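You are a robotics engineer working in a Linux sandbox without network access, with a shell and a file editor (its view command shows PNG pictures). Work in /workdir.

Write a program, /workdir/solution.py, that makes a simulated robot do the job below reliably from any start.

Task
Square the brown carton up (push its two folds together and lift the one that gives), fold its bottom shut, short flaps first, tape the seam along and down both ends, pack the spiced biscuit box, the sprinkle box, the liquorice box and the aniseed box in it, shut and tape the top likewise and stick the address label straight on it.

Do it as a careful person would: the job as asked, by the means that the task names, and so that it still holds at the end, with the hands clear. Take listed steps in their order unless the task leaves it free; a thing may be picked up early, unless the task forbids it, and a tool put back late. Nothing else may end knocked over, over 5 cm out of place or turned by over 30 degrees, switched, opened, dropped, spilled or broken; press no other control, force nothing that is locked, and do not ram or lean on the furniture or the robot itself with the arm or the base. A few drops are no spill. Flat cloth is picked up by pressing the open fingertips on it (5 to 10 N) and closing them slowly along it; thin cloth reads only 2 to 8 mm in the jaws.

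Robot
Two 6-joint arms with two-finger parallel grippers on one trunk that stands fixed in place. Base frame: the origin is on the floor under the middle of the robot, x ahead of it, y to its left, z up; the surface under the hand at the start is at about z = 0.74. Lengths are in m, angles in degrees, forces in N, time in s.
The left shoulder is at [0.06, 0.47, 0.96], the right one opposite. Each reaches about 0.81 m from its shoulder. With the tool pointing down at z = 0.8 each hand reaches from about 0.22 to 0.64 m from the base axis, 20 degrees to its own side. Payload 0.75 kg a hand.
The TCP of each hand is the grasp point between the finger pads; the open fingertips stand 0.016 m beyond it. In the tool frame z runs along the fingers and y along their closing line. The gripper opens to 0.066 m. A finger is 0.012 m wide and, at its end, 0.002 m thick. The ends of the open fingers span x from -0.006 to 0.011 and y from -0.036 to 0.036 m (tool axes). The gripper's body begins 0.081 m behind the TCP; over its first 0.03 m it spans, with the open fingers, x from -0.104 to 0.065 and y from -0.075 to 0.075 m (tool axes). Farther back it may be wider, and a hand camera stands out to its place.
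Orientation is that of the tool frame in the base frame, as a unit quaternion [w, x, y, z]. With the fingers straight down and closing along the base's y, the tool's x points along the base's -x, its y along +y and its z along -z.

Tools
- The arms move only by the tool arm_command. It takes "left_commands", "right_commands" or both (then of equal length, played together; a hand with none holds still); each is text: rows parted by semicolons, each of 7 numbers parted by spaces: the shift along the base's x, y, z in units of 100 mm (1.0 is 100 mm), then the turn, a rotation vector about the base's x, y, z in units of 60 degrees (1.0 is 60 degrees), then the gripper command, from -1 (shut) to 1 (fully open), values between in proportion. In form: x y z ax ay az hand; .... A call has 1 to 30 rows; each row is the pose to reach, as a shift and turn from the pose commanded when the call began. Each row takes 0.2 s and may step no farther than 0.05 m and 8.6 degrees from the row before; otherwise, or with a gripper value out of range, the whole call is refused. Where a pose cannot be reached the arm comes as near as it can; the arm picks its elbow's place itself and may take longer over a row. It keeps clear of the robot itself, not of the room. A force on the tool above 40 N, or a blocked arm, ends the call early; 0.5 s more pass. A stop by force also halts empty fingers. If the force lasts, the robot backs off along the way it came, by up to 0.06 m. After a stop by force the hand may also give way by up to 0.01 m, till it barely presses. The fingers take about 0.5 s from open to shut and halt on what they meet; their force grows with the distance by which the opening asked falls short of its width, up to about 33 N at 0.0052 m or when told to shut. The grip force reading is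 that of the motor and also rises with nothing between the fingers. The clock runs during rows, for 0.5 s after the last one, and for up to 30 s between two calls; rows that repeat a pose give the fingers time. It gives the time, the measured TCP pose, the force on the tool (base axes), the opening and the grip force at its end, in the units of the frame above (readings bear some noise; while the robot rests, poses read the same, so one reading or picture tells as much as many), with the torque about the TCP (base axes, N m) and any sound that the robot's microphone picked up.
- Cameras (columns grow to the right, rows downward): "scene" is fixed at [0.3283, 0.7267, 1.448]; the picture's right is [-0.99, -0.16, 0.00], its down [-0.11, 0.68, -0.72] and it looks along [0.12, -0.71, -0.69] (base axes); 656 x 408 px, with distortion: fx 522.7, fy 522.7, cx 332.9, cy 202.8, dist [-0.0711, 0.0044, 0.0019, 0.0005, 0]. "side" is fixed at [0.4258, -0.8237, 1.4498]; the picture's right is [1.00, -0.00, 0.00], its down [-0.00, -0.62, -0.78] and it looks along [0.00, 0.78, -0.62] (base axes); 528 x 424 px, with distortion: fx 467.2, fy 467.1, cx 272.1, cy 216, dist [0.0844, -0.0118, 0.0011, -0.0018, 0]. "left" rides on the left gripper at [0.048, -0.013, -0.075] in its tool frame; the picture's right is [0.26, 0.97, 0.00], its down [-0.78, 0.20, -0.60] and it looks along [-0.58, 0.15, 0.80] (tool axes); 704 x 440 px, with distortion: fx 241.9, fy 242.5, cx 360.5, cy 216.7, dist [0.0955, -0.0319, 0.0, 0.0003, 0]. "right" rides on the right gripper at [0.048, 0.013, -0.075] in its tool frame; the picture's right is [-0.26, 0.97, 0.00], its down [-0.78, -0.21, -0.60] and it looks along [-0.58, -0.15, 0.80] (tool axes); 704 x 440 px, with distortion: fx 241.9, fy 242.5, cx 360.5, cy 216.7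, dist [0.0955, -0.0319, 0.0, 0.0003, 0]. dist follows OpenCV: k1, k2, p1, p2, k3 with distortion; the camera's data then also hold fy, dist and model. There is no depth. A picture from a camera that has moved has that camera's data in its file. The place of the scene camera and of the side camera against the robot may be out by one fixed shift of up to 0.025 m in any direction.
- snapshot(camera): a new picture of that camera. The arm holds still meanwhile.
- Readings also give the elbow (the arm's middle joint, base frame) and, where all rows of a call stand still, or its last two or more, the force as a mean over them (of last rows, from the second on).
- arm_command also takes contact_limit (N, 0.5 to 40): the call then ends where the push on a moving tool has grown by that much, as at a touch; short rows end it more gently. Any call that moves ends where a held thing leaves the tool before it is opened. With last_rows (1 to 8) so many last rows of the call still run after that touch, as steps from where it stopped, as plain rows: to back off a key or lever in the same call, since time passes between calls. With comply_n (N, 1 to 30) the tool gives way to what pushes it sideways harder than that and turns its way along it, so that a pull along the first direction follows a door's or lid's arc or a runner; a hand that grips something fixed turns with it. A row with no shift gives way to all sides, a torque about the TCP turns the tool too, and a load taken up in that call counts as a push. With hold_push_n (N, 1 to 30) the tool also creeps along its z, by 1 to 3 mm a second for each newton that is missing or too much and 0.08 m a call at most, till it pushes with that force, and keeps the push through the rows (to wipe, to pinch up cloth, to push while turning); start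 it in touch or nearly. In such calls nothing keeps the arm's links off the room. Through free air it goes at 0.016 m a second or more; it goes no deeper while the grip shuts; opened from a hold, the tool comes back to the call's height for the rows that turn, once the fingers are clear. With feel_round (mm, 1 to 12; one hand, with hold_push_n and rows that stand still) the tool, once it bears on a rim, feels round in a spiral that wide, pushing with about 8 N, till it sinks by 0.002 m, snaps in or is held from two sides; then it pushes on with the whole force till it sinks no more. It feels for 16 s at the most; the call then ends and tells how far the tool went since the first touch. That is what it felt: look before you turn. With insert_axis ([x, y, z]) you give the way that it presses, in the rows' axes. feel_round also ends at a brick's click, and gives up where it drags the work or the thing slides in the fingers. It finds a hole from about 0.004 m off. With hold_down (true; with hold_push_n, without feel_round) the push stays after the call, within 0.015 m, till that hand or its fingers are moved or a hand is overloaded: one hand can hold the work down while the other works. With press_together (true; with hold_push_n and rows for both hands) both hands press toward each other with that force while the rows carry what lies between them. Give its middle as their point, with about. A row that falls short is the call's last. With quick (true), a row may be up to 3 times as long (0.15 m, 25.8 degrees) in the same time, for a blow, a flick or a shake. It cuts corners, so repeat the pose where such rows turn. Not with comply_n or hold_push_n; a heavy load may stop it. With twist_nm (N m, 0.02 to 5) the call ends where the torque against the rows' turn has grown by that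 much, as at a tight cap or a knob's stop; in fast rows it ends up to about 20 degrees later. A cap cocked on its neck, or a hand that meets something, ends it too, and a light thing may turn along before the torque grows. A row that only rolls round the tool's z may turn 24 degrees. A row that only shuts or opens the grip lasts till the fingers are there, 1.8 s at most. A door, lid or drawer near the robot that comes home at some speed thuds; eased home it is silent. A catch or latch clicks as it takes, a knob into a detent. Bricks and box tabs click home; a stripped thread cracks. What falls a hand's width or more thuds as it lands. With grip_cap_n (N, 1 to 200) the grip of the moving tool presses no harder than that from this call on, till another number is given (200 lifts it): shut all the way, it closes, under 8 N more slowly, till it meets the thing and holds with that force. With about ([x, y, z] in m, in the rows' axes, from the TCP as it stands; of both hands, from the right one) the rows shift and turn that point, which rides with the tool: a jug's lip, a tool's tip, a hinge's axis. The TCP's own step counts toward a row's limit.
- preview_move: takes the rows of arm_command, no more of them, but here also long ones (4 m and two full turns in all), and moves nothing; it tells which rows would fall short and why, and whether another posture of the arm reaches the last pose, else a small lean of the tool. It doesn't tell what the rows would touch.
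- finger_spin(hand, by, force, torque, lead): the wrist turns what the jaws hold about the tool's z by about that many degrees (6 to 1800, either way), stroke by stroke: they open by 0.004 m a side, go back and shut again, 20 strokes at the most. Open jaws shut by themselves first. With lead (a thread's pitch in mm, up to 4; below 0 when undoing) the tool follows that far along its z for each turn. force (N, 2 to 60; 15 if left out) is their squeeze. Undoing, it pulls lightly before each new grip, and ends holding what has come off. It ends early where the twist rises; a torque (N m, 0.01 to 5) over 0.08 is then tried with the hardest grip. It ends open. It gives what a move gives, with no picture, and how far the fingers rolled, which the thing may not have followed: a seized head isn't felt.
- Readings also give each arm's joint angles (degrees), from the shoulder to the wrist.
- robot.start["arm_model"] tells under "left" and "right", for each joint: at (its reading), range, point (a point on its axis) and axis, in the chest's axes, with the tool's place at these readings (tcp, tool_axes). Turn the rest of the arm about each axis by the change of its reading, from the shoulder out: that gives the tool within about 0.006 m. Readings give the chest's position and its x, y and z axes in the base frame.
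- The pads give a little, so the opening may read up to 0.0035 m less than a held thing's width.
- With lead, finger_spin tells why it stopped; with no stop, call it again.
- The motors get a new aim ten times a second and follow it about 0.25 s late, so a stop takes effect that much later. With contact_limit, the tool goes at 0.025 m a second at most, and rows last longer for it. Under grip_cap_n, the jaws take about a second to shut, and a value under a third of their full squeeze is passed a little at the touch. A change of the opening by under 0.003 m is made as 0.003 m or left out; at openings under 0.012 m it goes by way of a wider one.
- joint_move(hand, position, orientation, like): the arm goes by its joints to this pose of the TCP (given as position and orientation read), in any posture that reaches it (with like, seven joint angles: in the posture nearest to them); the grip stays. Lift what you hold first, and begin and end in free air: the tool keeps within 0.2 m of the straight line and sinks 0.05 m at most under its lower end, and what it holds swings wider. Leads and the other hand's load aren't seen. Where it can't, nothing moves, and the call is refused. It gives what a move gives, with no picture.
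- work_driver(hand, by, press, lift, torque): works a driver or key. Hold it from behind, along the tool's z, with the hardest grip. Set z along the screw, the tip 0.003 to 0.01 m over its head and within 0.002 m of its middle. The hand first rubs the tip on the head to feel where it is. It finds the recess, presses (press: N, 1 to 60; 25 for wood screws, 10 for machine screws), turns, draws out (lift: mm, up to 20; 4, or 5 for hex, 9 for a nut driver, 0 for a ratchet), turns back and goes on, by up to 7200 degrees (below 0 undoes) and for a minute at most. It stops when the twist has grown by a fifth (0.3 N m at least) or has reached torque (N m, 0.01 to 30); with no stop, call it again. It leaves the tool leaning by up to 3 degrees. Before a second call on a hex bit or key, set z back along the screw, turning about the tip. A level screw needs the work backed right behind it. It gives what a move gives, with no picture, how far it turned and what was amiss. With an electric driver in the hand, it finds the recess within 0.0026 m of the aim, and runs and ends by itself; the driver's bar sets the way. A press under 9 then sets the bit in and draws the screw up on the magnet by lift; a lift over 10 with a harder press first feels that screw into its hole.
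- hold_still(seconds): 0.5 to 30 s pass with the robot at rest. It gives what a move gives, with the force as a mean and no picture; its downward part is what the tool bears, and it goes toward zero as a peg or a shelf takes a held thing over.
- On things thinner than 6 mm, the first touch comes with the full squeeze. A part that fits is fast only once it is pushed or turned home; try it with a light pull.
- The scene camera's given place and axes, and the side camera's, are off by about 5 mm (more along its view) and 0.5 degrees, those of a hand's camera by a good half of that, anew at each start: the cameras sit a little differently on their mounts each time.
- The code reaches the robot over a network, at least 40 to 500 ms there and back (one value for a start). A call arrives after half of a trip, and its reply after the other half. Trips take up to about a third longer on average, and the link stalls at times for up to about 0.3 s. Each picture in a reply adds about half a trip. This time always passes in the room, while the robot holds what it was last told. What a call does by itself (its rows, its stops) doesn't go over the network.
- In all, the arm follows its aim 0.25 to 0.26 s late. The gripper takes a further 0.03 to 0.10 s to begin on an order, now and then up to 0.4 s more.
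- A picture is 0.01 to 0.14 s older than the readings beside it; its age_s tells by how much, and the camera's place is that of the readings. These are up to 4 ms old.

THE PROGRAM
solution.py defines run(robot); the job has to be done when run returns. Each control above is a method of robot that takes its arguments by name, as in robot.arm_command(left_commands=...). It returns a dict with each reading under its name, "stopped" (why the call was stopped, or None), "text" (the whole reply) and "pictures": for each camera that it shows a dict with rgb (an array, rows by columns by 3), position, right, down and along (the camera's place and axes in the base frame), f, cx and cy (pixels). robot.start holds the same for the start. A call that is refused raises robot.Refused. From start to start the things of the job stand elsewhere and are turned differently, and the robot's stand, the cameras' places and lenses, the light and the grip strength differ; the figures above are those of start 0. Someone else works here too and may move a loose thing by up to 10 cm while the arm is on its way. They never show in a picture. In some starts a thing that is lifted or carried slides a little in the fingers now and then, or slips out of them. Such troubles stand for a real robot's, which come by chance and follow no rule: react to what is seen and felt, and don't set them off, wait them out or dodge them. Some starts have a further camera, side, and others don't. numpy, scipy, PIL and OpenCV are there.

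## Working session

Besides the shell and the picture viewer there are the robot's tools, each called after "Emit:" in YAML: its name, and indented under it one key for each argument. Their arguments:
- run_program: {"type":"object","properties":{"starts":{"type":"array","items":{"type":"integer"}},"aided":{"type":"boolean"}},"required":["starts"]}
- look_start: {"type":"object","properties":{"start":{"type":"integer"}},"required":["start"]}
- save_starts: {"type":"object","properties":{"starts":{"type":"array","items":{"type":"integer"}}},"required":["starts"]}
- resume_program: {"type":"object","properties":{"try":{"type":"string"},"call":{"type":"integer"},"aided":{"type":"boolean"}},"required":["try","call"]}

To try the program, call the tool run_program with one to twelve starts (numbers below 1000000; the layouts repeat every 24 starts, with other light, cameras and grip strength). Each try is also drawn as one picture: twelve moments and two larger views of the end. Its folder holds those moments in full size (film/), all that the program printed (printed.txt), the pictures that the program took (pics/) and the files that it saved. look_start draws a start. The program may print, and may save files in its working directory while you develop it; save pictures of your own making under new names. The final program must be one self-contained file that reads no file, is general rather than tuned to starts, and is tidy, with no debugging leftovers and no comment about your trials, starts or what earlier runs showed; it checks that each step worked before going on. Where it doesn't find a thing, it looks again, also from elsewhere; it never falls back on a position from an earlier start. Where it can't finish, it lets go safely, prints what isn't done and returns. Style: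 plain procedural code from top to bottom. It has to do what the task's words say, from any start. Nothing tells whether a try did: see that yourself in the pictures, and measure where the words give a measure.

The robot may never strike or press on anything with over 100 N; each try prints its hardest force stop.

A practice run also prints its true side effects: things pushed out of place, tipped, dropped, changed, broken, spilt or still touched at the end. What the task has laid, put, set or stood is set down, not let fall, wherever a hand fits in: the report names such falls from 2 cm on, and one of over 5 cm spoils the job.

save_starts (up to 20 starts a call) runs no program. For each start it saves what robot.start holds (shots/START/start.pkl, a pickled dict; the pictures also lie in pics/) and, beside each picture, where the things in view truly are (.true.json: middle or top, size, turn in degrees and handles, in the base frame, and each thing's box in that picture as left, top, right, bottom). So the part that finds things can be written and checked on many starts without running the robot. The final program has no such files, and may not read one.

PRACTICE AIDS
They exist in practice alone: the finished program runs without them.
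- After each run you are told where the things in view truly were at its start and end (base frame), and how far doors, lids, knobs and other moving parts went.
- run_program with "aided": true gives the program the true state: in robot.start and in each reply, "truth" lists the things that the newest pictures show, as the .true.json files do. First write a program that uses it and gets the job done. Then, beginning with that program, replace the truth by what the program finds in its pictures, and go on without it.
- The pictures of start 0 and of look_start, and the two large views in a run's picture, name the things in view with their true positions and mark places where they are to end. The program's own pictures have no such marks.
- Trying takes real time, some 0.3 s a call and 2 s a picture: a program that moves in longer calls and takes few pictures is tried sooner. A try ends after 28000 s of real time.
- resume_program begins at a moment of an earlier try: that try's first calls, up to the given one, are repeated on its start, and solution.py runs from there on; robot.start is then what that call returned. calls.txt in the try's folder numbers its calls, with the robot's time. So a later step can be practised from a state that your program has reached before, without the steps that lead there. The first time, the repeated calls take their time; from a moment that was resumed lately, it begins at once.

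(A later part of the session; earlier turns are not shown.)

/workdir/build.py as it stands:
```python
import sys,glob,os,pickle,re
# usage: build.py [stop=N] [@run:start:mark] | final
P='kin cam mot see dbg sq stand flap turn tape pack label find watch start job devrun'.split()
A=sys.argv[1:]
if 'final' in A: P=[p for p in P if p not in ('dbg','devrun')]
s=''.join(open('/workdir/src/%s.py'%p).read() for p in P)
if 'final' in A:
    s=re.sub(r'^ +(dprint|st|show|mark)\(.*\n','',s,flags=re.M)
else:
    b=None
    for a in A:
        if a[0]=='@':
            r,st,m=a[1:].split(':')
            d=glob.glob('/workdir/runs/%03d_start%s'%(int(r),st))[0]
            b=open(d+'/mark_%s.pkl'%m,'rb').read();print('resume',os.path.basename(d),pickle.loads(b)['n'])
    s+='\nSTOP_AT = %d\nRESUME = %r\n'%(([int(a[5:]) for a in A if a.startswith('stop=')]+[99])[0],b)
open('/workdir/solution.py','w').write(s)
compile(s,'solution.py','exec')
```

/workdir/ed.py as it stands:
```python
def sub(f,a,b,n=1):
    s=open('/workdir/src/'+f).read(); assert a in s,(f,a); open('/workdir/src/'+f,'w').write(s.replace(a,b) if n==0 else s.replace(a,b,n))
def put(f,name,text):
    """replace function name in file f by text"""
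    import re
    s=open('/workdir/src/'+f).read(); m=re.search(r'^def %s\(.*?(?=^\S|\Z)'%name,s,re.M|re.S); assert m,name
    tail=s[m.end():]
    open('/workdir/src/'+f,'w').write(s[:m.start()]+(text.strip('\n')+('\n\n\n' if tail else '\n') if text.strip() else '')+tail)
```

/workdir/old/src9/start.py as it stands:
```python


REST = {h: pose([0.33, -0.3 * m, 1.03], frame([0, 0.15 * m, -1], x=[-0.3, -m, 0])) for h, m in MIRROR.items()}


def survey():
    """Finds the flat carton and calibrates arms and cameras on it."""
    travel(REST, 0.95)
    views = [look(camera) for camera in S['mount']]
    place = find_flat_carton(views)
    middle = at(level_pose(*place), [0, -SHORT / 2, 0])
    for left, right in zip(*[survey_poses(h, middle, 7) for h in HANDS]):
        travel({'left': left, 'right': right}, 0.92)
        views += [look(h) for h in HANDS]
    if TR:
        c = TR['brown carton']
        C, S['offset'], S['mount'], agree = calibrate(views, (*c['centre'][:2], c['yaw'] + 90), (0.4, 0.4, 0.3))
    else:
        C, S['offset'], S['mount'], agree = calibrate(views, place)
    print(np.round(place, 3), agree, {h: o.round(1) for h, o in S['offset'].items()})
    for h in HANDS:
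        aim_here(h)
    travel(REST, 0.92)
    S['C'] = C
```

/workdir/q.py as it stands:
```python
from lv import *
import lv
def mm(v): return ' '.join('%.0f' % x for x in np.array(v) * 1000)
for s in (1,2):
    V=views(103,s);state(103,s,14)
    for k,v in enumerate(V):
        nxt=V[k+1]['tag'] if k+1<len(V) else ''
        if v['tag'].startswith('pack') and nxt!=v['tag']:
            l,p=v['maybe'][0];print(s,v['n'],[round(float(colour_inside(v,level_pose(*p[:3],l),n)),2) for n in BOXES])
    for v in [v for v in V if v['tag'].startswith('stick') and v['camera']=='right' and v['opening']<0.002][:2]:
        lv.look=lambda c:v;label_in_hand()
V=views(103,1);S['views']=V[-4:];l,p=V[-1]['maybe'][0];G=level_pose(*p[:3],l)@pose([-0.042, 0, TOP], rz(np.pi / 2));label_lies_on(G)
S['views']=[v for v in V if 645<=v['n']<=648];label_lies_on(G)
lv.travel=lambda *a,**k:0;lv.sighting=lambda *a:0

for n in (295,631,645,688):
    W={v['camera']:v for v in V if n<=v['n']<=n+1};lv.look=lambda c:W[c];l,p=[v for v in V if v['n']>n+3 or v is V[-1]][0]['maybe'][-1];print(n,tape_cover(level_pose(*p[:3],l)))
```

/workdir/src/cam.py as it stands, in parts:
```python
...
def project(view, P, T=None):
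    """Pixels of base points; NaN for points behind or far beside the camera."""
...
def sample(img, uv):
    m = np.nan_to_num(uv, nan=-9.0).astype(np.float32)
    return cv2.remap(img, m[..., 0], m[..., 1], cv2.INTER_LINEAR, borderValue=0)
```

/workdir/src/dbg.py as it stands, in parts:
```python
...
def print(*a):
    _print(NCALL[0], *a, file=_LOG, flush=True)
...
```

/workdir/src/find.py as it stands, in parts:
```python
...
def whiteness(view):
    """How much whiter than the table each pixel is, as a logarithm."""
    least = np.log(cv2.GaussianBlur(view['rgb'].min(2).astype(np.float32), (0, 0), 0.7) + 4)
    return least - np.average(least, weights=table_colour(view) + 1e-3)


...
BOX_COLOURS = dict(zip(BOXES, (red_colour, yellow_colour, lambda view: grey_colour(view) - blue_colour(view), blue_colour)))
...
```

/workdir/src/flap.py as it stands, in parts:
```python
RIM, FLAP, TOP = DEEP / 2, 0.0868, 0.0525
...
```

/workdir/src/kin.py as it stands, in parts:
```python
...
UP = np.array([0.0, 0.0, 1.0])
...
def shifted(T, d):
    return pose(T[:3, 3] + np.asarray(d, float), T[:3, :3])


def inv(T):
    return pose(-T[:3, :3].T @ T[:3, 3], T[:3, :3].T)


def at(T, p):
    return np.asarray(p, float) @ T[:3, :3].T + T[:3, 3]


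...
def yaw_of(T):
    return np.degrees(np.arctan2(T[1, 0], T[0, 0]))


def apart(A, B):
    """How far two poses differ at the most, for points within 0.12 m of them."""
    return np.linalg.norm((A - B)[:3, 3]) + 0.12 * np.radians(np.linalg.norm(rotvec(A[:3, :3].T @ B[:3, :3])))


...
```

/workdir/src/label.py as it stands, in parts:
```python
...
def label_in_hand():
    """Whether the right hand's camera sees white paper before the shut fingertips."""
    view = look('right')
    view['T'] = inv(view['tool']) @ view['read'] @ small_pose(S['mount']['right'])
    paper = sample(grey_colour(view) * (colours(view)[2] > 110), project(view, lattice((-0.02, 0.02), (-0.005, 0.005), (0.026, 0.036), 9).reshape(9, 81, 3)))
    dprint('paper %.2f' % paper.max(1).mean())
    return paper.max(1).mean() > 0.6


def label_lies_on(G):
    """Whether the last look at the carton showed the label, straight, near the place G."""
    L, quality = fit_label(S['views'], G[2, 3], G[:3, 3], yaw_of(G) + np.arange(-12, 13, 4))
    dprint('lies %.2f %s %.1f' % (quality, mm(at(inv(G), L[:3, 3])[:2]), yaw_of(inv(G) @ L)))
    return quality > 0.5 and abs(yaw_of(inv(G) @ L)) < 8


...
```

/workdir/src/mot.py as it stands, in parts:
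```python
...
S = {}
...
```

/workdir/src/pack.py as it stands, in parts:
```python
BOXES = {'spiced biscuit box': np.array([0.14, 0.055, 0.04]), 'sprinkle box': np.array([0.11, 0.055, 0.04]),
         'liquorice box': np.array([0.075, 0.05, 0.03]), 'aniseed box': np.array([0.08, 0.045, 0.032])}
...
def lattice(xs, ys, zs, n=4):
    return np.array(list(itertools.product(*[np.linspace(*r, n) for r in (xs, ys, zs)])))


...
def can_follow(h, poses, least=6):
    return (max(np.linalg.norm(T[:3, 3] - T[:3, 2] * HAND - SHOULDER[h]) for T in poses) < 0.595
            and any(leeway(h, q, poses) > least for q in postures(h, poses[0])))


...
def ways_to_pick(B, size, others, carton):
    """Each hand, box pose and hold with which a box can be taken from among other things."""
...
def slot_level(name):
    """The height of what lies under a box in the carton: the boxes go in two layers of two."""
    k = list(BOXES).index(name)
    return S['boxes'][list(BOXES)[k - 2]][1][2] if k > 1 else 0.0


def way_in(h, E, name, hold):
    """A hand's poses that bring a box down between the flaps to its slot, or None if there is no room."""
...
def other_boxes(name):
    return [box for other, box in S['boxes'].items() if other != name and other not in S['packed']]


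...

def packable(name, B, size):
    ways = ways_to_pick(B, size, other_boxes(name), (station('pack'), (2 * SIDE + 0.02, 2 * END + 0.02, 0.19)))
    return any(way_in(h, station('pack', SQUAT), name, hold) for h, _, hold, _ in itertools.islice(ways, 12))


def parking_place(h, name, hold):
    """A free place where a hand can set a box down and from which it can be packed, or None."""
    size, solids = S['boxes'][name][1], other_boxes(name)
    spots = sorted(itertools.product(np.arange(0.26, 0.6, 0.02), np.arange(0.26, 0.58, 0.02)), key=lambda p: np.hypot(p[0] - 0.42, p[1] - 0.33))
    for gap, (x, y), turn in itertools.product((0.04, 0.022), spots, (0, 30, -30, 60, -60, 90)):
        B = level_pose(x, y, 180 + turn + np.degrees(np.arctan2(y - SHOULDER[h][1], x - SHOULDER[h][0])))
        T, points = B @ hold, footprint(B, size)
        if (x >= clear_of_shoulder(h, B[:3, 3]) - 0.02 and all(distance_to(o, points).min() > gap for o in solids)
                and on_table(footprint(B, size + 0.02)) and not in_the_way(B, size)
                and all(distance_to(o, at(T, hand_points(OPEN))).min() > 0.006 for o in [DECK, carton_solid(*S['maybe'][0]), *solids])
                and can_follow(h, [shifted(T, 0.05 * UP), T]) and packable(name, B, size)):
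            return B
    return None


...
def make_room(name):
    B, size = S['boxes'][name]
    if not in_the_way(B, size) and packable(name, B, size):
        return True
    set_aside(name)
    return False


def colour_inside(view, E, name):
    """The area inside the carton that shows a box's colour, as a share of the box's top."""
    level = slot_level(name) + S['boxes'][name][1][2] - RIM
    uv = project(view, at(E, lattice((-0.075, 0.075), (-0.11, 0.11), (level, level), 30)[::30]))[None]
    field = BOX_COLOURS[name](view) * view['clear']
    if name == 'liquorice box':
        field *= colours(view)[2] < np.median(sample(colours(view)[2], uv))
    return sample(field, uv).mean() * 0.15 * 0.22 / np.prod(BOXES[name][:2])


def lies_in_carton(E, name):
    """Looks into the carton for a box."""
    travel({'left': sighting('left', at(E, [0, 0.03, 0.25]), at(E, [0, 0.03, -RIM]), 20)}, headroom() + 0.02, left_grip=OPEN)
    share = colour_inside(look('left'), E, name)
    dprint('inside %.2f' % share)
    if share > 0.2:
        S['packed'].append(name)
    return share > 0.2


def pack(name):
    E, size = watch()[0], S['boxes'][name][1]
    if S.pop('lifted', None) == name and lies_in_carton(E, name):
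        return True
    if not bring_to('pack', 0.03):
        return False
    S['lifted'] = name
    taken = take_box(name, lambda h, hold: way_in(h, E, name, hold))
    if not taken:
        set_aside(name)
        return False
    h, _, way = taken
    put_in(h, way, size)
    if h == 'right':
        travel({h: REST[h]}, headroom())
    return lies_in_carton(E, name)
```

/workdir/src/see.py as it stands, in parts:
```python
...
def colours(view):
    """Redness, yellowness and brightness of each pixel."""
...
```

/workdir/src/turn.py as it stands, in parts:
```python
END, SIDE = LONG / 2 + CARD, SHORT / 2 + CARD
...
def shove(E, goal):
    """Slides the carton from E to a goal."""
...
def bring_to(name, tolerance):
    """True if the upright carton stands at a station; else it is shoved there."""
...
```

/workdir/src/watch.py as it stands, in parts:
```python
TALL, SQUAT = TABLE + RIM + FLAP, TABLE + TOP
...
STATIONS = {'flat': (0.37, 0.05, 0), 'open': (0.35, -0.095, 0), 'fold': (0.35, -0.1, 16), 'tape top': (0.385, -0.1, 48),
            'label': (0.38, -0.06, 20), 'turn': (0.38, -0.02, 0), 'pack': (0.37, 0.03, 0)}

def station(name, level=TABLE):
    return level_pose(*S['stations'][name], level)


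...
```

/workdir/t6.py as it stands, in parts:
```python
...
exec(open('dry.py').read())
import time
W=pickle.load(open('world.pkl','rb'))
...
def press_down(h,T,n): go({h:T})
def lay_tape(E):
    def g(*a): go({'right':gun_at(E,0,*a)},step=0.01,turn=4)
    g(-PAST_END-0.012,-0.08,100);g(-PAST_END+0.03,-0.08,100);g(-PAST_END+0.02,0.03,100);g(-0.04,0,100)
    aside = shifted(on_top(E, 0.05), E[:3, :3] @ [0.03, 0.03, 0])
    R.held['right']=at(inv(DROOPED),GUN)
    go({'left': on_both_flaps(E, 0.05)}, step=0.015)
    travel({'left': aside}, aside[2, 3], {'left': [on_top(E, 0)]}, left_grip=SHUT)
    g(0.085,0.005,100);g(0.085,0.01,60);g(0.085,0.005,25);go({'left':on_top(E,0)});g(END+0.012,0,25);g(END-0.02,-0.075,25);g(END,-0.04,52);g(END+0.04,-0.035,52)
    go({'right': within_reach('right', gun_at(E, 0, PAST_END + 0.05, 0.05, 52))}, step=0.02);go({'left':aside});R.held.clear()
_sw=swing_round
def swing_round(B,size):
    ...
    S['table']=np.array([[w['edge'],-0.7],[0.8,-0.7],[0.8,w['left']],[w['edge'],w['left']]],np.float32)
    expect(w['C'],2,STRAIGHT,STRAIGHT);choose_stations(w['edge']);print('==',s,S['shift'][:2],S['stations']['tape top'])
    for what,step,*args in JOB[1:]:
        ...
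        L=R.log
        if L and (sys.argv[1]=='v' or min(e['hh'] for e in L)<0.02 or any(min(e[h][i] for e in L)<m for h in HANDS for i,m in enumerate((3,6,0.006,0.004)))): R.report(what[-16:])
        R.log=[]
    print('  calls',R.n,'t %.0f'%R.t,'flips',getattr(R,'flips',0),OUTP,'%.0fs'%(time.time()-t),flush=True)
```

```bash
cd /workdir; python3 - <<'EOF'
from ed import *
put('pack.py','colour_inside','''
def colour_inside(view, E, name):
    """The area inside the carton that shows a box's colour, as a share of the box's top."""
    level = slot_level(name) + S['boxes'][name][1][2] - RIM
    uv = project(view, at(E, lattice((-0.075, 0.075), (-0.11, 0.11), (level, level), 30)[::30]))[None]
    red, yellow, bright = colours(view)
    field = BOX_COLOURS[name](view)
    if name == 'liquorice box':
        field = (yellow < 0.55 * np.median(sample(yellow, uv))) & (red < np.median(sample(red, uv))) & (bright < np.median(sample(bright, uv)))
    return sample(field * view['clear'], uv).mean() * 0.15 * 0.22 / np.prod(BOXES[name][:2])
''')
sub('label.py',"(colours(view)[2] > 110)","(whiteness(view) > 0.4)")
sub('label.py',"mean() > 0.6","mean() > 0.25")
sub('label.py',"quality > 0.5 and abs(yaw_of(inv(G) @ L)) < 8","quality > 0.6 and abs(yaw_of(inv(G) @ L)) < 8")
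EOF
python3 q.py | head -12; sed -i -e "s/^def check_grip.*/def check_grip(*a): pass\ndef holds(*a): return True\ndef tape_cover(E):\n    try: _tc(E)\n    except TypeError: pass\n    return (1,[1,1]) if S.get('tp')==E[2,3] else (0,[0,0])\ndef colour_inside(*a): return 1\ndef label_in_hand(): return True\ndef label_lies_on(G): return True/" -e "s/^import time/import time\n_tc=tape_cover/" -e "s/^def lay_tape(E):/def lay_tape(E):\n    S['tp']=E[2,3]/" t6.py; sed -i "s/def joint_move.*/def joint_move(s): pass/; /q=np.delete(like,2)/d" dry.py; (python3 t6.py q 0 1 2 3 4 5 6 7 8 9 10 11 > /tmp/a.txt 2>&1 & python3 t6.py q 12 13 14 15 16 17 18 19 20 21 22 23 > /tmp/b.txt 2>&1; wait); cat /tmp/a.txt /tmp/b.txt | grep -v '^  calls.*\[\]' | cut -c1-190 | head -90
```

```text
1 376 [0.61, 0.0, 0.13, 0.0]
1 402 [0.65, 0.81, 0.17, 0.0]
1 429 [0.31, 0.78, 0.79, 0.0]
1 457 [0.29, 0.08, 0.68, 0.59]
paper 0.67
paper 0.60
2 358 [0.63, 0.0, 0.05, 0.0]
2 385 [0.63, 0.71, 0.15, 0.0]
2 445 [0.12, 0.5, 0.0, 0.0]
2 470 [0.27, 0.03, 0.58, 0.6]
paper 0.66
lies 0.94 -2 3 0.1
== 0 [0. 0.] [ 0.385 -0.1   48.   ]
 the carton over calls 24 rows 409 hand-hand 143 | l lim 17 q5 0 reach 21 table 42 deck 95 | r lim 17 q5 0 reach 40 table 42 deck 61 |
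tape the top calls 45 rows 421 hand-hand 41 | l lim 19 q5 26 reach 41 table 88 deck 85 | r lim 6 q5 4 reach 21 table 11 deck -29 |
== 1 [0. 0.] [ 0.385 -0.1   48.   ]
 the carton over calls 24 rows 409 hand-hand 143 | l lim 17 q5 0 reach 21 table 42 deck 95 | r lim 17 q5 0 reach 40 table 42 deck 61 |
tape the top calls 45 rows 418 hand-hand 41 | l lim 19 q5 26 reach 41 table 88 deck 85 | r lim 6 q5 4 reach 22 table 11 deck -29 |
ick the label on calls 37 rows 306 hand-hand 64 | l lim 27 q5 21 reach 92 table 90 deck 80 | r lim 26 q5 0 reach 36 table 62 deck 78 |
== 2 [0. 0.] [ 0.385 -0.1   48.   ]
  FAIL make room round the liquorice box
 the carton over calls 24 rows 409 hand-hand 143 | l lim 17 q5 0 reach 21 table 42 deck 95 | r lim 17 q5 0 reach 40 table 42 deck 61 |
tape the top calls 45 rows 439 hand-hand 41 | l lim 19 q5 26 reach 41 table 88 deck 85 | r lim 6 q5 4 reach 21 table 11 deck -29 |
ick the label on calls 37 rows 304 hand-hand 64 | l lim 26 q5 21 reach 92 table 90 deck 80 | r lim 27 q5 0 reach 65 table 63 deck 78 |
  calls 345 t 1014 flips 0 ['nudge', 'nudge', 'nudge', 'nudge', 'nudge'] 20s
== 3 [0. 0.] [ 0.386 -0.09  49.5  ]
 the carton over calls 24 rows 409 hand-hand 143 | l lim 17 q5 0 reach 21 table 42 deck 95 | r lim 17 q5 0 reach 40 table 42 deck 61 |
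tape the top calls 49 rows 557 hand-hand 41 | l lim 19 q5 26 reach 41 table 88 deck 85 | r lim 6 q5 5 reach 21 table 11 deck -29 |
ick the label on calls 37 rows 303 hand-hand 64 | l lim 26 q5 21 reach 94 table 90 deck 80 | r lim 25 q5 3 reach 53 table 63 deck 78 |
== 4 [0. 0.] [ 0.391 -0.05  55.5  ]
 the carton over calls 24 rows 409 hand-hand 143 | l lim 17 q5 0 reach 21 table 42 deck 95 | r lim 17 q5 0 reach 40 table 42 deck 61 |
tape the top calls 45 rows 418 hand-hand 41 | l lim 19 q5 21 reach 41 table 88 deck 88 | r lim 6 q5 5 reach 21 table 10 deck -29 |
ick the label on calls 37 rows 309 hand-hand 64 | l lim 27 q5 21 reach 98 table 91 deck 80 | r lim 23 q5 0 reach 25 table 63 deck 78 |
== 5 [0. 0.] [ 0.389 -0.07  52.5  ]
 the carton over calls 24 rows 409 hand-hand 143 | l lim 17 q5 0 reach 21 table 42 deck 95 | r lim 17 q5 0 reach 40 table 42 deck 61 |
tape the top calls 45 rows 418 hand-hand 41 | l lim 19 q5 24 reach 41 table 88 deck 86 | r lim 6 q5 5 reach 21 table 11 deck -29 |
ick the label on calls 37 rows 309 hand-hand 64 | l lim 27 q5 21 reach 98 table 90 deck 80 | r lim 24 q5 1 reach 40 table 63 deck 78 |
== 6 [0. 0.] [ 0.389 -0.07  52.5  ]
 the carton over calls 24 rows 409 hand-hand 143 | l lim 17 q5 0 reach 21 table 42 deck 95 | r lim 17 q5 0 reach 40 table 42 deck 61 |
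tape the top calls 45 rows 438 hand-hand 41 | l lim 19 q5 24 reach 41 table 88 deck 86 | r lim 6 q5 5 reach 21 table 11 deck -29 |
== 7 [0.046 0.   ] [ 0.431 -0.1   48.   ]
he liquorice box calls 17 rows 125 hand-hand 198 | l lim 7 q5 1 reach 39 table 27 deck 46 | r lim 47 q5 79 reach 135 table 308 deck 191 |
 the aniseed box calls 11 rows 81 hand-hand 274 | l lim 10 q5 0 reach 21 table 85 deck 61 | r lim 47 q5 79 reach 135 table 308 deck 191 |
re the carton up calls 25 rows 288 hand-hand 137 | l lim 2 q5 31 reach 12 table 3 deck 135 | r lim 13 q5 33 reach 18 table 47 deck 160 |
tape the bottom calls 49 rows 575 hand-hand 41 | l lim 18 q5 37 reach 21 table 172 deck 135 | r lim 6 q5 0 reach 20 table 21 deck 63 |
 the carton over calls 24 rows 421 hand-hand 143 | l lim 8 q5 1 reach 3 table 42 deck 141 | r lim 18 q5 0 reach 23 table 42 deck 80 |
tape the top calls 49 rows 587 hand-hand 41 | l lim 8 q5 27 reach 20 table 93 deck 122 | r lim 6 q5 0 reach 21 table 10 deck -18 |
ick the label on calls 38 rows 316 hand-hand 63 | l lim 20 q5 25 reach 59 table 89 deck 95 | r lim 11 q5 1 reach 9 table 61 deck 124 |
  calls 355 t 1099 flips 0 ['nudge'] 23s
== 8 [0. 0.] [ 0.389 -0.07  52.5  ]
 the carton over calls 24 rows 409 hand-hand 143 | l lim 17 q5 0 reach 21 table 42 deck 95 | r lim 17 q5 0 reach 40 table 42 deck 61 |
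tape the top calls 49 rows 560 hand-hand 41 | l lim 19 q5 24 reach 41 table 88 deck 86 | r lim 6 q5 5 reach 21 table 11 deck -29 |
ick the label on calls 37 rows 306 hand-hand 64 | l lim 26 q5 21 reach 98 table 90 deck 80 | r lim 24 q5 3 reach 40 table 63 deck 78 |
== 9 [0.    0.001] [ 0.393 -0.029 58.59 ]
  FAIL make room round the aniseed box
 the aniseed box calls 30 rows 189 hand-hand 96 | l lim 31 q5 95 reach 70 table 374 deck 176 | r lim 2 q5 15 reach 25 table 27 deck 135 |
tape the bottom calls 49 rows 570 hand-hand 41 | l lim 28 q5 37 reach 41 table 172 deck 103 | r lim 6 q5 0 reach 16 table 21 deck 32 |
 the carton over calls 24 rows 409 hand-hand 143 | l lim 17 q5 0 reach 22 table 42 deck 95 | r lim 17 q5 0 reach 40 table 42 deck 61 |
 the aniseed box calls 9 rows 94 hand-hand 204 | l lim 41 q5 77 reach 67 table 267 deck 154 | r lim 2 q5 15 reach 25 table 27 deck 134 |
tape the top calls 49 rows 585 hand-hand 41 | l lim 19 q5 19 reach 42 table 88 deck 87 | r lim 6 q5 2 reach 10 table 10 deck -29 |
ick the label on calls 37 rows 312 hand-hand 64 | l lim 27 q5 18 reach 98 table 91 deck 80 | r lim 20 q5 3 reach 10 table 63 deck 78 |
  calls 333 t 1038 flips 0 ['nudge', 'nudge', 'nudge', 'nudge', 'nudge', 'nudge'] 22s
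== 10 [0.    0.001] [ 0.393 -0.029 58.59 ]
tape the bottom calls 49 rows 570 hand-hand 41 | l lim 28 q5 37 reach 41 table 172 deck 103 | r lim 6 q5 0 reach 16 table 21 deck 32 |
 the carton over calls 24 rows 409 hand-hand 143 | l lim 17 q5 0 reach 22 table 42 deck 95 | r lim 17 q5 0 reach 40 table 42 deck 61 |
tape the top calls 49 rows 585 hand-hand 41 | l lim 19 q5 19 reach 42 table 88 deck 87 | r lim 6 q5 2 reach 10 table 10 deck -29 |
ick the label on calls 37 rows 312 hand-hand 64 | l lim 27 q5 18 reach 98 table 91 deck 80 | r lim 20 q5 3 reach 10 table 62 deck 78 |
== 11 [0.    0.044] [ 0.391 -0.046 56.04 ]
he liquorice box calls 17 rows 120 hand-hand 160 | l lim 4 q5 0 reach 28 table 27 deck 60 | r lim 47 q5 79 reach 135 table 308 deck 191 |
 the aniseed box calls 13 rows 113 hand-hand 310 | l lim 14 q5 2 reach 21 table 92 deck 75 | r lim 47 q5 79 reach 135 table 308 deck 191 |
 the carton over calls 24 rows 413 hand-hand 143 | l lim 16 q5 0 reach 22 table 42 deck 95 | r lim 15 q5 0 reach 13 table 42 deck 62 |
ick the label on calls 38 rows 314 hand-hand 64 | l lim 31 q5 19 reach 105 table 91 deck 80 | r lim 21 q5 1 reach 21 table 62 deck 78 |
  calls 333 t 987 flips 0 ['nudge'] 19s
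== 12 [0. 0.] [ 0.385 -0.1   48.   ]
 the carton over calls 24 rows 409 hand-hand 143 | l lim 17 q5 0 reach 21 table 42 deck 95 | r lim 17 q5 0 reach 40 table 42 deck 61 |
tape the top calls 45 rows 419 hand-hand 41 | l lim 19 q5 26 reach 41 table 88 deck 85 | r lim 6 q5 4 reach 21 table 11 deck -29 |
== 13 [0. 0.] [ 0.386 -0.09  49.5  ]
 the carton over calls 24 rows 409 hand-hand 143 | l lim 17 q5 0 reach 21 table 42 deck 95 | r lim 17 q5 0 reach 40 table 42 deck 61 |
tape the top calls 45 rows 421 hand-hand 41 | l lim 19 q5 26 reach 41 table 88 deck 85 | r lim 6 q5 5 reach 21 table 11 deck -29 |
== 14 [0. 0.] [ 0.387 -0.08  51.   ]
 the aniseed box calls 17 rows 143 hand-hand 198 | l lim 4 q5 0 reach 58 table 28 deck 128 | r lim 47 q5 79 reach 135 table 308 deck 191 |
 the carton over calls 24 rows 409 hand-hand 143 | l lim 17 q5 0 reach 21 table 42 deck 95 | r lim 17 q5 0 reach 40 table 42 deck 61 |
tape the top calls 45 rows 419 hand-hand 41 | l lim 19 q5 25 reach 41 table 88 deck 86 | r lim 6 q5 5 reach 21 table 11 deck -29 |
ick the label on calls 37 rows 304 hand-hand 64 | l lim 27 q5 21 reach 97 table 90 deck 80 | r lim 26 q5 1 reach 51 table 63 deck 78 |
  calls 324 t 971 flips 0 ['nudge'] 19s
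== 15 [0. 0.] [ 0.385 -0.1   48.   ]
he liquorice box calls 6 rows 47 hand-hand 161 | l lim 31 q5 95 reach 70 table 374 deck 176 | r lim 1 q5 5 reach 21 table 27 deck 155 |
 the carton over calls 24 rows 409 hand-hand 143 | l lim 17 q5 0 reach 21 table 42 deck 95 | r lim 17 q5 0 reach 40 table 42 deck 61 |
tape the top calls 45 rows 416 hand-hand 41 | l lim 19 q5 26 reach 41 table 88 deck 85 | r lim 6 q5 4 reach 21 table 11 deck -29 |
ick the label on calls 38 rows 305 hand-hand 64 | l lim 27 q5 21 reach 92 table 90 deck 80 | r lim 17 q5 2 reach 16 table 62 deck 78 |
  calls 322 t 953 flips 0 ['nudge'] 18s
== 16 [0.    0.058] [ 0.396 -0.012 61.199]
re the carton up calls 21 rows 262 hand-hand 109 | l lim 22 q5 22 reach 131 table 10 deck 98 | r lim 5 q5 27 reach 3 table 50 deck 115 |
 the carton over calls 24 rows 416 hand-hand 143 | l lim 15 q5 0 reach 28 table 42 deck 91 | r lim 16 q5 1 reach 10 table 42 deck 62 |
ick the label on calls 38 rows 332 hand-hand 64 | l lim 32 q5 17 reach 110 table 91 deck 75 | r lim 3 q5 1 reach 3 table 61 deck 78 |
== 17 [0.01 0.  ] [ 0.395 -0.1   48.   ]
 the aniseed box calls 17 rows 118 hand-hand 159 | l lim 3 q5 1 reach 25 table 19 deck 103 | r lim 47 q5 79 reach 135 table 308 deck 191 |
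re the carton up calls 25 rows 297 hand-hand 130 | l lim 15 q5 1 reach 29 table 9 deck 111 | r lim 20 q5 29 reach 38 table 50 deck 133 |
 the carton over calls 24 rows 412 hand-hand 143 | l lim 14 q5 0 reach 14 table 42 deck 105 | r lim 16 q5 0 reach 31 table 42 deck 66 |
tape the top calls 45 rows 418 hand-hand 41 | l lim 17 q5 26 reach 33 table 87 deck 95 | r lim 6 q5 5 reach 22 table 11 deck -29 |
ick the label on calls 37 rows 304 hand-hand 63 | l lim 25 q5 21 reach 84 table 90 deck 90 | r lim 25 q5 1 reach 55 table 62 deck 88 |
  calls 326 t 969 flips 0 ['nudge'] 19s
```

```bash
cd /workdir; python3 - <<'EOF'
from ed import *
put('pack.py','packable','''
def packing_station(name, B, size):
    """The station at which the carton is to stand while a box is taken from a place and packed, or None."""
    for where in ('pack', 'pack aside'):
        ways = ways_to_pick(B, size, other_boxes(name), (station(where), (2 * SIDE + 0.02, 2 * END + 0.02, 0.19)))
        if any(way_in(h, station(where, SQUAT), name, hold) for h, _, hold, _ in itertools.islice(ways, 12)):
            return where
    return None
''')
sub('pack.py',"and can_follow(h, [shifted(T, 0.05 * UP), T]) and packable(name, B, size)):","and can_follow(h, [shifted(T, 0.05 * UP), T]) and packing_station(name, B, size) == 'pack'):")
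sub('pack.py',"and packable(name, B, size):","and packing_station(name, B, size):")
sub('pack.py',"    if not bring_to('pack', 0.03):\n        return False\n    S['lifted']","    if not bring_to(packing_station(name, *S['boxes'][name]) or 'pack', 0.025):\n        return False\n    S['lifted']")
sub('pack.py',"share > 0.2","share > 0.3",0)
sub('watch.py',"'pack': (0.37, 0.03, 0)}","'pack': (0.37, 0.03, 0), 'pack aside': (0.355, 0.08, 8)}")
s=open('t6.py').read()
s=s.replace("enumerate((3,6,0.006,0.004))","enumerate((3,-1,0.006,0.004))").replace("print('==',s,S['shift'][:2],S['stations']['tape top'])","").replace("print('  calls',R.n,'t %.0f'%R.t,'flips',getattr(R,'flips',0),OUTP,'%.0fs'%(time.time()-t),flush=True)","print('=',s,OUTP,flush=True)")
s=s.replace("_sw=swing_round","_sh=shove\ndef shove(E,g):\n    _sh(E,g)\n    if apart(g,station('pack aside',SQUAT))<0.001: OUTP.append('aside')\n_sw=swing_round")
open('t6.py','w').write(s)
EOF
cat > dryall.sh <<'EOF'
(python3 t6.py q 0 1 2 3 4 5 6 7 8 9 10 11 > /tmp/a.txt 2>&1 & python3 t6.py q 12 13 14 15 16 17 18 19 20 21 22 23 > /tmp/b.txt 2>&1; wait); cat /tmp/a.txt /tmp/b.txt | grep -v '^=.*\[\]' | cut -c1-170 | head -60
EOF
bash dryall.sh
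```

```text
= 2 ['nudge', 'aside']
re the carton up calls 25 rows 288 hand-hand 137 | l lim 2 q5 31 reach 12 table 3 deck 135 | r lim 13 q5 33 reach 18 table 47 deck 160 |
 the carton over calls 24 rows 421 hand-hand 143 | l lim 8 q5 1 reach 3 table 42 deck 141 | r lim 18 q5 0 reach 23 table 42 deck 80 |
= 7 ['nudge']
  FAIL make room round the aniseed box
 the aniseed box calls 30 rows 189 hand-hand 96 | l lim 31 q5 95 reach 70 table 374 deck 176 | r lim 2 q5 15 reach 25 table 27 deck 135 |
 the aniseed box calls 9 rows 94 hand-hand 204 | l lim 41 q5 77 reach 67 table 267 deck 154 | r lim 2 q5 15 reach 25 table 27 deck 134 |
= 9 ['nudge', 'nudge', 'nudge', 'nudge', 'nudge', 'nudge']
= 11 ['nudge']
= 14 ['nudge']
he liquorice box calls 6 rows 47 hand-hand 161 | l lim 31 q5 95 reach 70 table 374 deck 176 | r lim 1 q5 5 reach 21 table 27 deck 155 |
= 15 ['nudge', 'aside']
re the carton up calls 21 rows 262 hand-hand 109 | l lim 22 q5 22 reach 131 table 10 deck 98 | r lim 5 q5 27 reach 3 table 50 deck 115 |
ick the label on calls 38 rows 332 hand-hand 64 | l lim 32 q5 17 reach 110 table 91 deck 75 | r lim 3 q5 1 reach 3 table 61 deck 78 |
 the aniseed box calls 17 rows 118 hand-hand 159 | l lim 3 q5 1 reach 25 table 19 deck 103 | r lim 47 q5 79 reach 135 table 308 deck 191 |
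= 17 ['nudge']
DRY: right unreachable/jump call 261 row 21 [ 0.483 -0.343  0.98 ] [ 17.  -6. 130.  67.  -7.   3.] [ 17.  -5. 130.  -3.  -0.  77.]
DRY: right unreachable/jump call 314 row 6 [ 0.574 -0.236  0.96 ] [ 24.  17. 106.  86.  -7.   3.] [ 24.  17. 106.   7.  -0.  87.]
DRY: right unreachable/jump call 313 row 14 [ 0.734 -0.157  1.009] [25. 46. 58. 67.  7. 27.] [ 25.  46.  58. -15.  -0. 106.]
ick the label on calls 37 rows 311 hand-hand 64 | l lim 26 q5 21 reach 92 table 90 deck 80 | r lim 12 q5 0 reach 4 table 61 deck 78 |
= 19 ['aside']
re the carton up calls 26 rows 294 hand-hand 137 | l lim 23 q5 7 reach 41 table -0 deck 47 | r lim 21 q5 28 reach 43 table 44 deck 123 |
re the carton up calls 25 rows 292 hand-hand 137 | l lim 18 q5 26 reach 57 table 3 deck 122 | r lim 21 q5 18 reach 43 table 47 deck 74 |
= 23 ['nudge']
```

```bash
cd /workdir; ls; wc -l src/*; python3 build.py; wc -l solution.py
```

```text
build.py
cal1.py
cal2.py
cal3.py
cal4.py
cal5.py
crop.py
dev.py
dry.py
dryall.sh
ed.py
fitfr.py
lay.py
lay2.py
leg.py
lg.sh
lv.py
mont.py
old
pics
q.py
q1.py
runs
sh.py
shots
solution.py
src
start0
stiff.py
t.py
t10.py
t2.py
t3.py
t3b.py
t4.py
t5.py
t6.py
t7.py
t8.py
t9.py
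v
world.pkl
world.py
x.py
xb.py
    37 src/cam.py
    58 src/dbg.py
    45 src/devrun.py
    39 src/e1.py
    31 src/e2.py
    19 src/e3.py
     8 src/e4.py
   218 src/find.py
   108 src/flap.py
    38 src/job.py
   133 src/kin.py
    84 src/label.py
   291 src/mot.py
   283 src/pack.py
   224 src/see.py
   113 src/sq.py
    36 src/stand.py
    65 src/start.py
   181 src/tape.py
    83 src/turn.py
   106 src/watch.py
    46 src/x0.py
    28 src/xlib.py
  2274 total
2106 solution.py
```

```bash
cd /workdir; cat src/start.py src/job.py
```

```text
def survey():
    """Calibrates arms and cameras on the flat carton and finds the other things."""
    travel(REST, 0.95)
    views = look_round()
    place = find_flat_carton(views)
    if place is None:
        travel(dict(overlook(np.array([0.45, y, TABLE])) for y in (0.1, -0.1)), 0.95)
        views += look_round()
        place = find_flat_carton(views)
    if place is None:
        raise RuntimeError('the flat carton is not to be seen')
    middle = at(level_pose(*place), [0, -SHORT / 2, 0])
    for left, right in zip(*[survey_poses(h, middle, 7) for h in HANDS]):
        travel({'left': left, 'right': right}, 0.92)
        views += [look(h) for h in HANDS]
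    C, S['offset'], S['mount'], agree = calibrate(views, place)
    dprint('agree %s' % agree)
    for h in HANDS:
        aim_here(h)
    S['maybe'] = []
    expect(C, 2, STRAIGHT, STRAIGHT)
    travel(dict(overlook(np.array([0.5, y, TABLE])) for y in (0.3, -0.38)), 0.95)
    check_carton()
    views += look_round()
    for v in views:
        v['T'] = camera_pose(v, S['offset'].get(v['camera']), S['mount'][v['camera']])
    take_stock(views)
    return True


def take_stock(views):
    """Notes where the table and the things are, and shifts the stations clear of its edge, the gun and the feeder."""
    green = (np.max([from_above(v, table_colour(v), TABLE) for v in views], 0) > 0.5).astype(np.uint8)
    _, parts = cv2.connectedComponents(cv2.morphologyEx(green, cv2.MORPH_OPEN, np.ones((5, 5), np.uint8)))
    top = parts == np.bincount(parts[parts > 0]).argmax()
    S['table'] = cv2.convexHull(np.column_stack([MAP_X[top], MAP_Y[top]]).astype(np.float32))
    S['boxes'], S['packed'], S['held'] = {}, [], DROOPED
    for name in BOXES:
        *found, quality = find_box(views, name)
        S['boxes'][name] = found if quality > 0.7 else search(name, lambda views: find_box(views, name), [0.45, 0.25])
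    for what, find, near in (('tape gun', find_gun, [0.42, -0.42]), ('label', find_label, [0.64, -0.35])):
        found, quality = find(views)
        S[what] = found if quality > 0.68 else search(what, find, near)[0]
    edge = min([x for x in MAP_X[0] if on_table([(x, -0.15), (x, 0.05)])] + [0.32])
    choose_stations(edge)


def on_table(points):
    return all(cv2.pointPolygonTest(S['table'], (float(p[0]), float(p[1])), False) > 0 for p in points)


def choose_stations(edge):
    """Shifts the places where the carton is worked on clear of the table's edge, the gun and the label feeder."""
    S['shift'] = np.array([max(edge - 0.25, 0), np.clip(at(S['tape gun'], HUB)[1] + 0.34, 0, 0.07), 0])
    S['stations'] = {name: np.add(place, S['shift']) for name, place in STATIONS.items()}
    feeder = shifted(S['label'], (TABLE - LABEL_LEVEL) * UP) @ pose([0.012, 0, 0]), (0.15, 0.12, LABEL_LEVEL - TABLE)
    for y in np.arange(S['shift'][1], 0.1, 0.01):
        S['stations']['tape top'] = np.add(STATIONS['tape top'], [S['shift'][0] + 0.12 * y, y, 150 * y])
        if y == S['shift'][1]:
            S['stations']['tape bottom'] = S['stations']['tape top']
        gun = gun_at(station('tape top', SQUAT), 0, -PAST_END - 0.02, -LEG, STEEP) @ inv(S['held'])
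        if distance_to(feeder, at(gun, gun_points())).min() > 0.012:
            break


JOB = [('find the things', survey),
       *[('make room round the ' + name, make_room, name) for name in BOXES],
       ('square the carton up', square_up),
       ('stand the carton on end', stand_on_end),
       ('fold the bottom shut', fold_flaps),
       ('tape the bottom', tape_seam, 'tape bottom'),
       ('turn the carton over', turn_over),
       *[('pack the ' + name, pack, name) for name in BOXES],
       ('fold the top shut', fold_flaps),
       ('tape the top', tape_seam, 'tape top'),
       ('stick the label on', stick_label)]


def persist(step, *args):
    """Calls a step, which looks and then acts, until it reports its work done. After trouble the hands withdraw first."""
    troubled = False
    for _ in range(7):
        try:
            if troubled:
                withdraw()
            troubled = False
            if step(*args):
                return True
        except (RuntimeError, S['robot'].Refused) as trouble:
            print('Trouble:', trouble)
            troubled = True
    return False


def run(robot):
    begin(robot)
    for k, (_, *step) in enumerate(JOB):
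        if not persist(*step):
            print('Not done:', '; '.join(what for what, *_ in JOB[k:]))
            break
    persist(withdraw)
```

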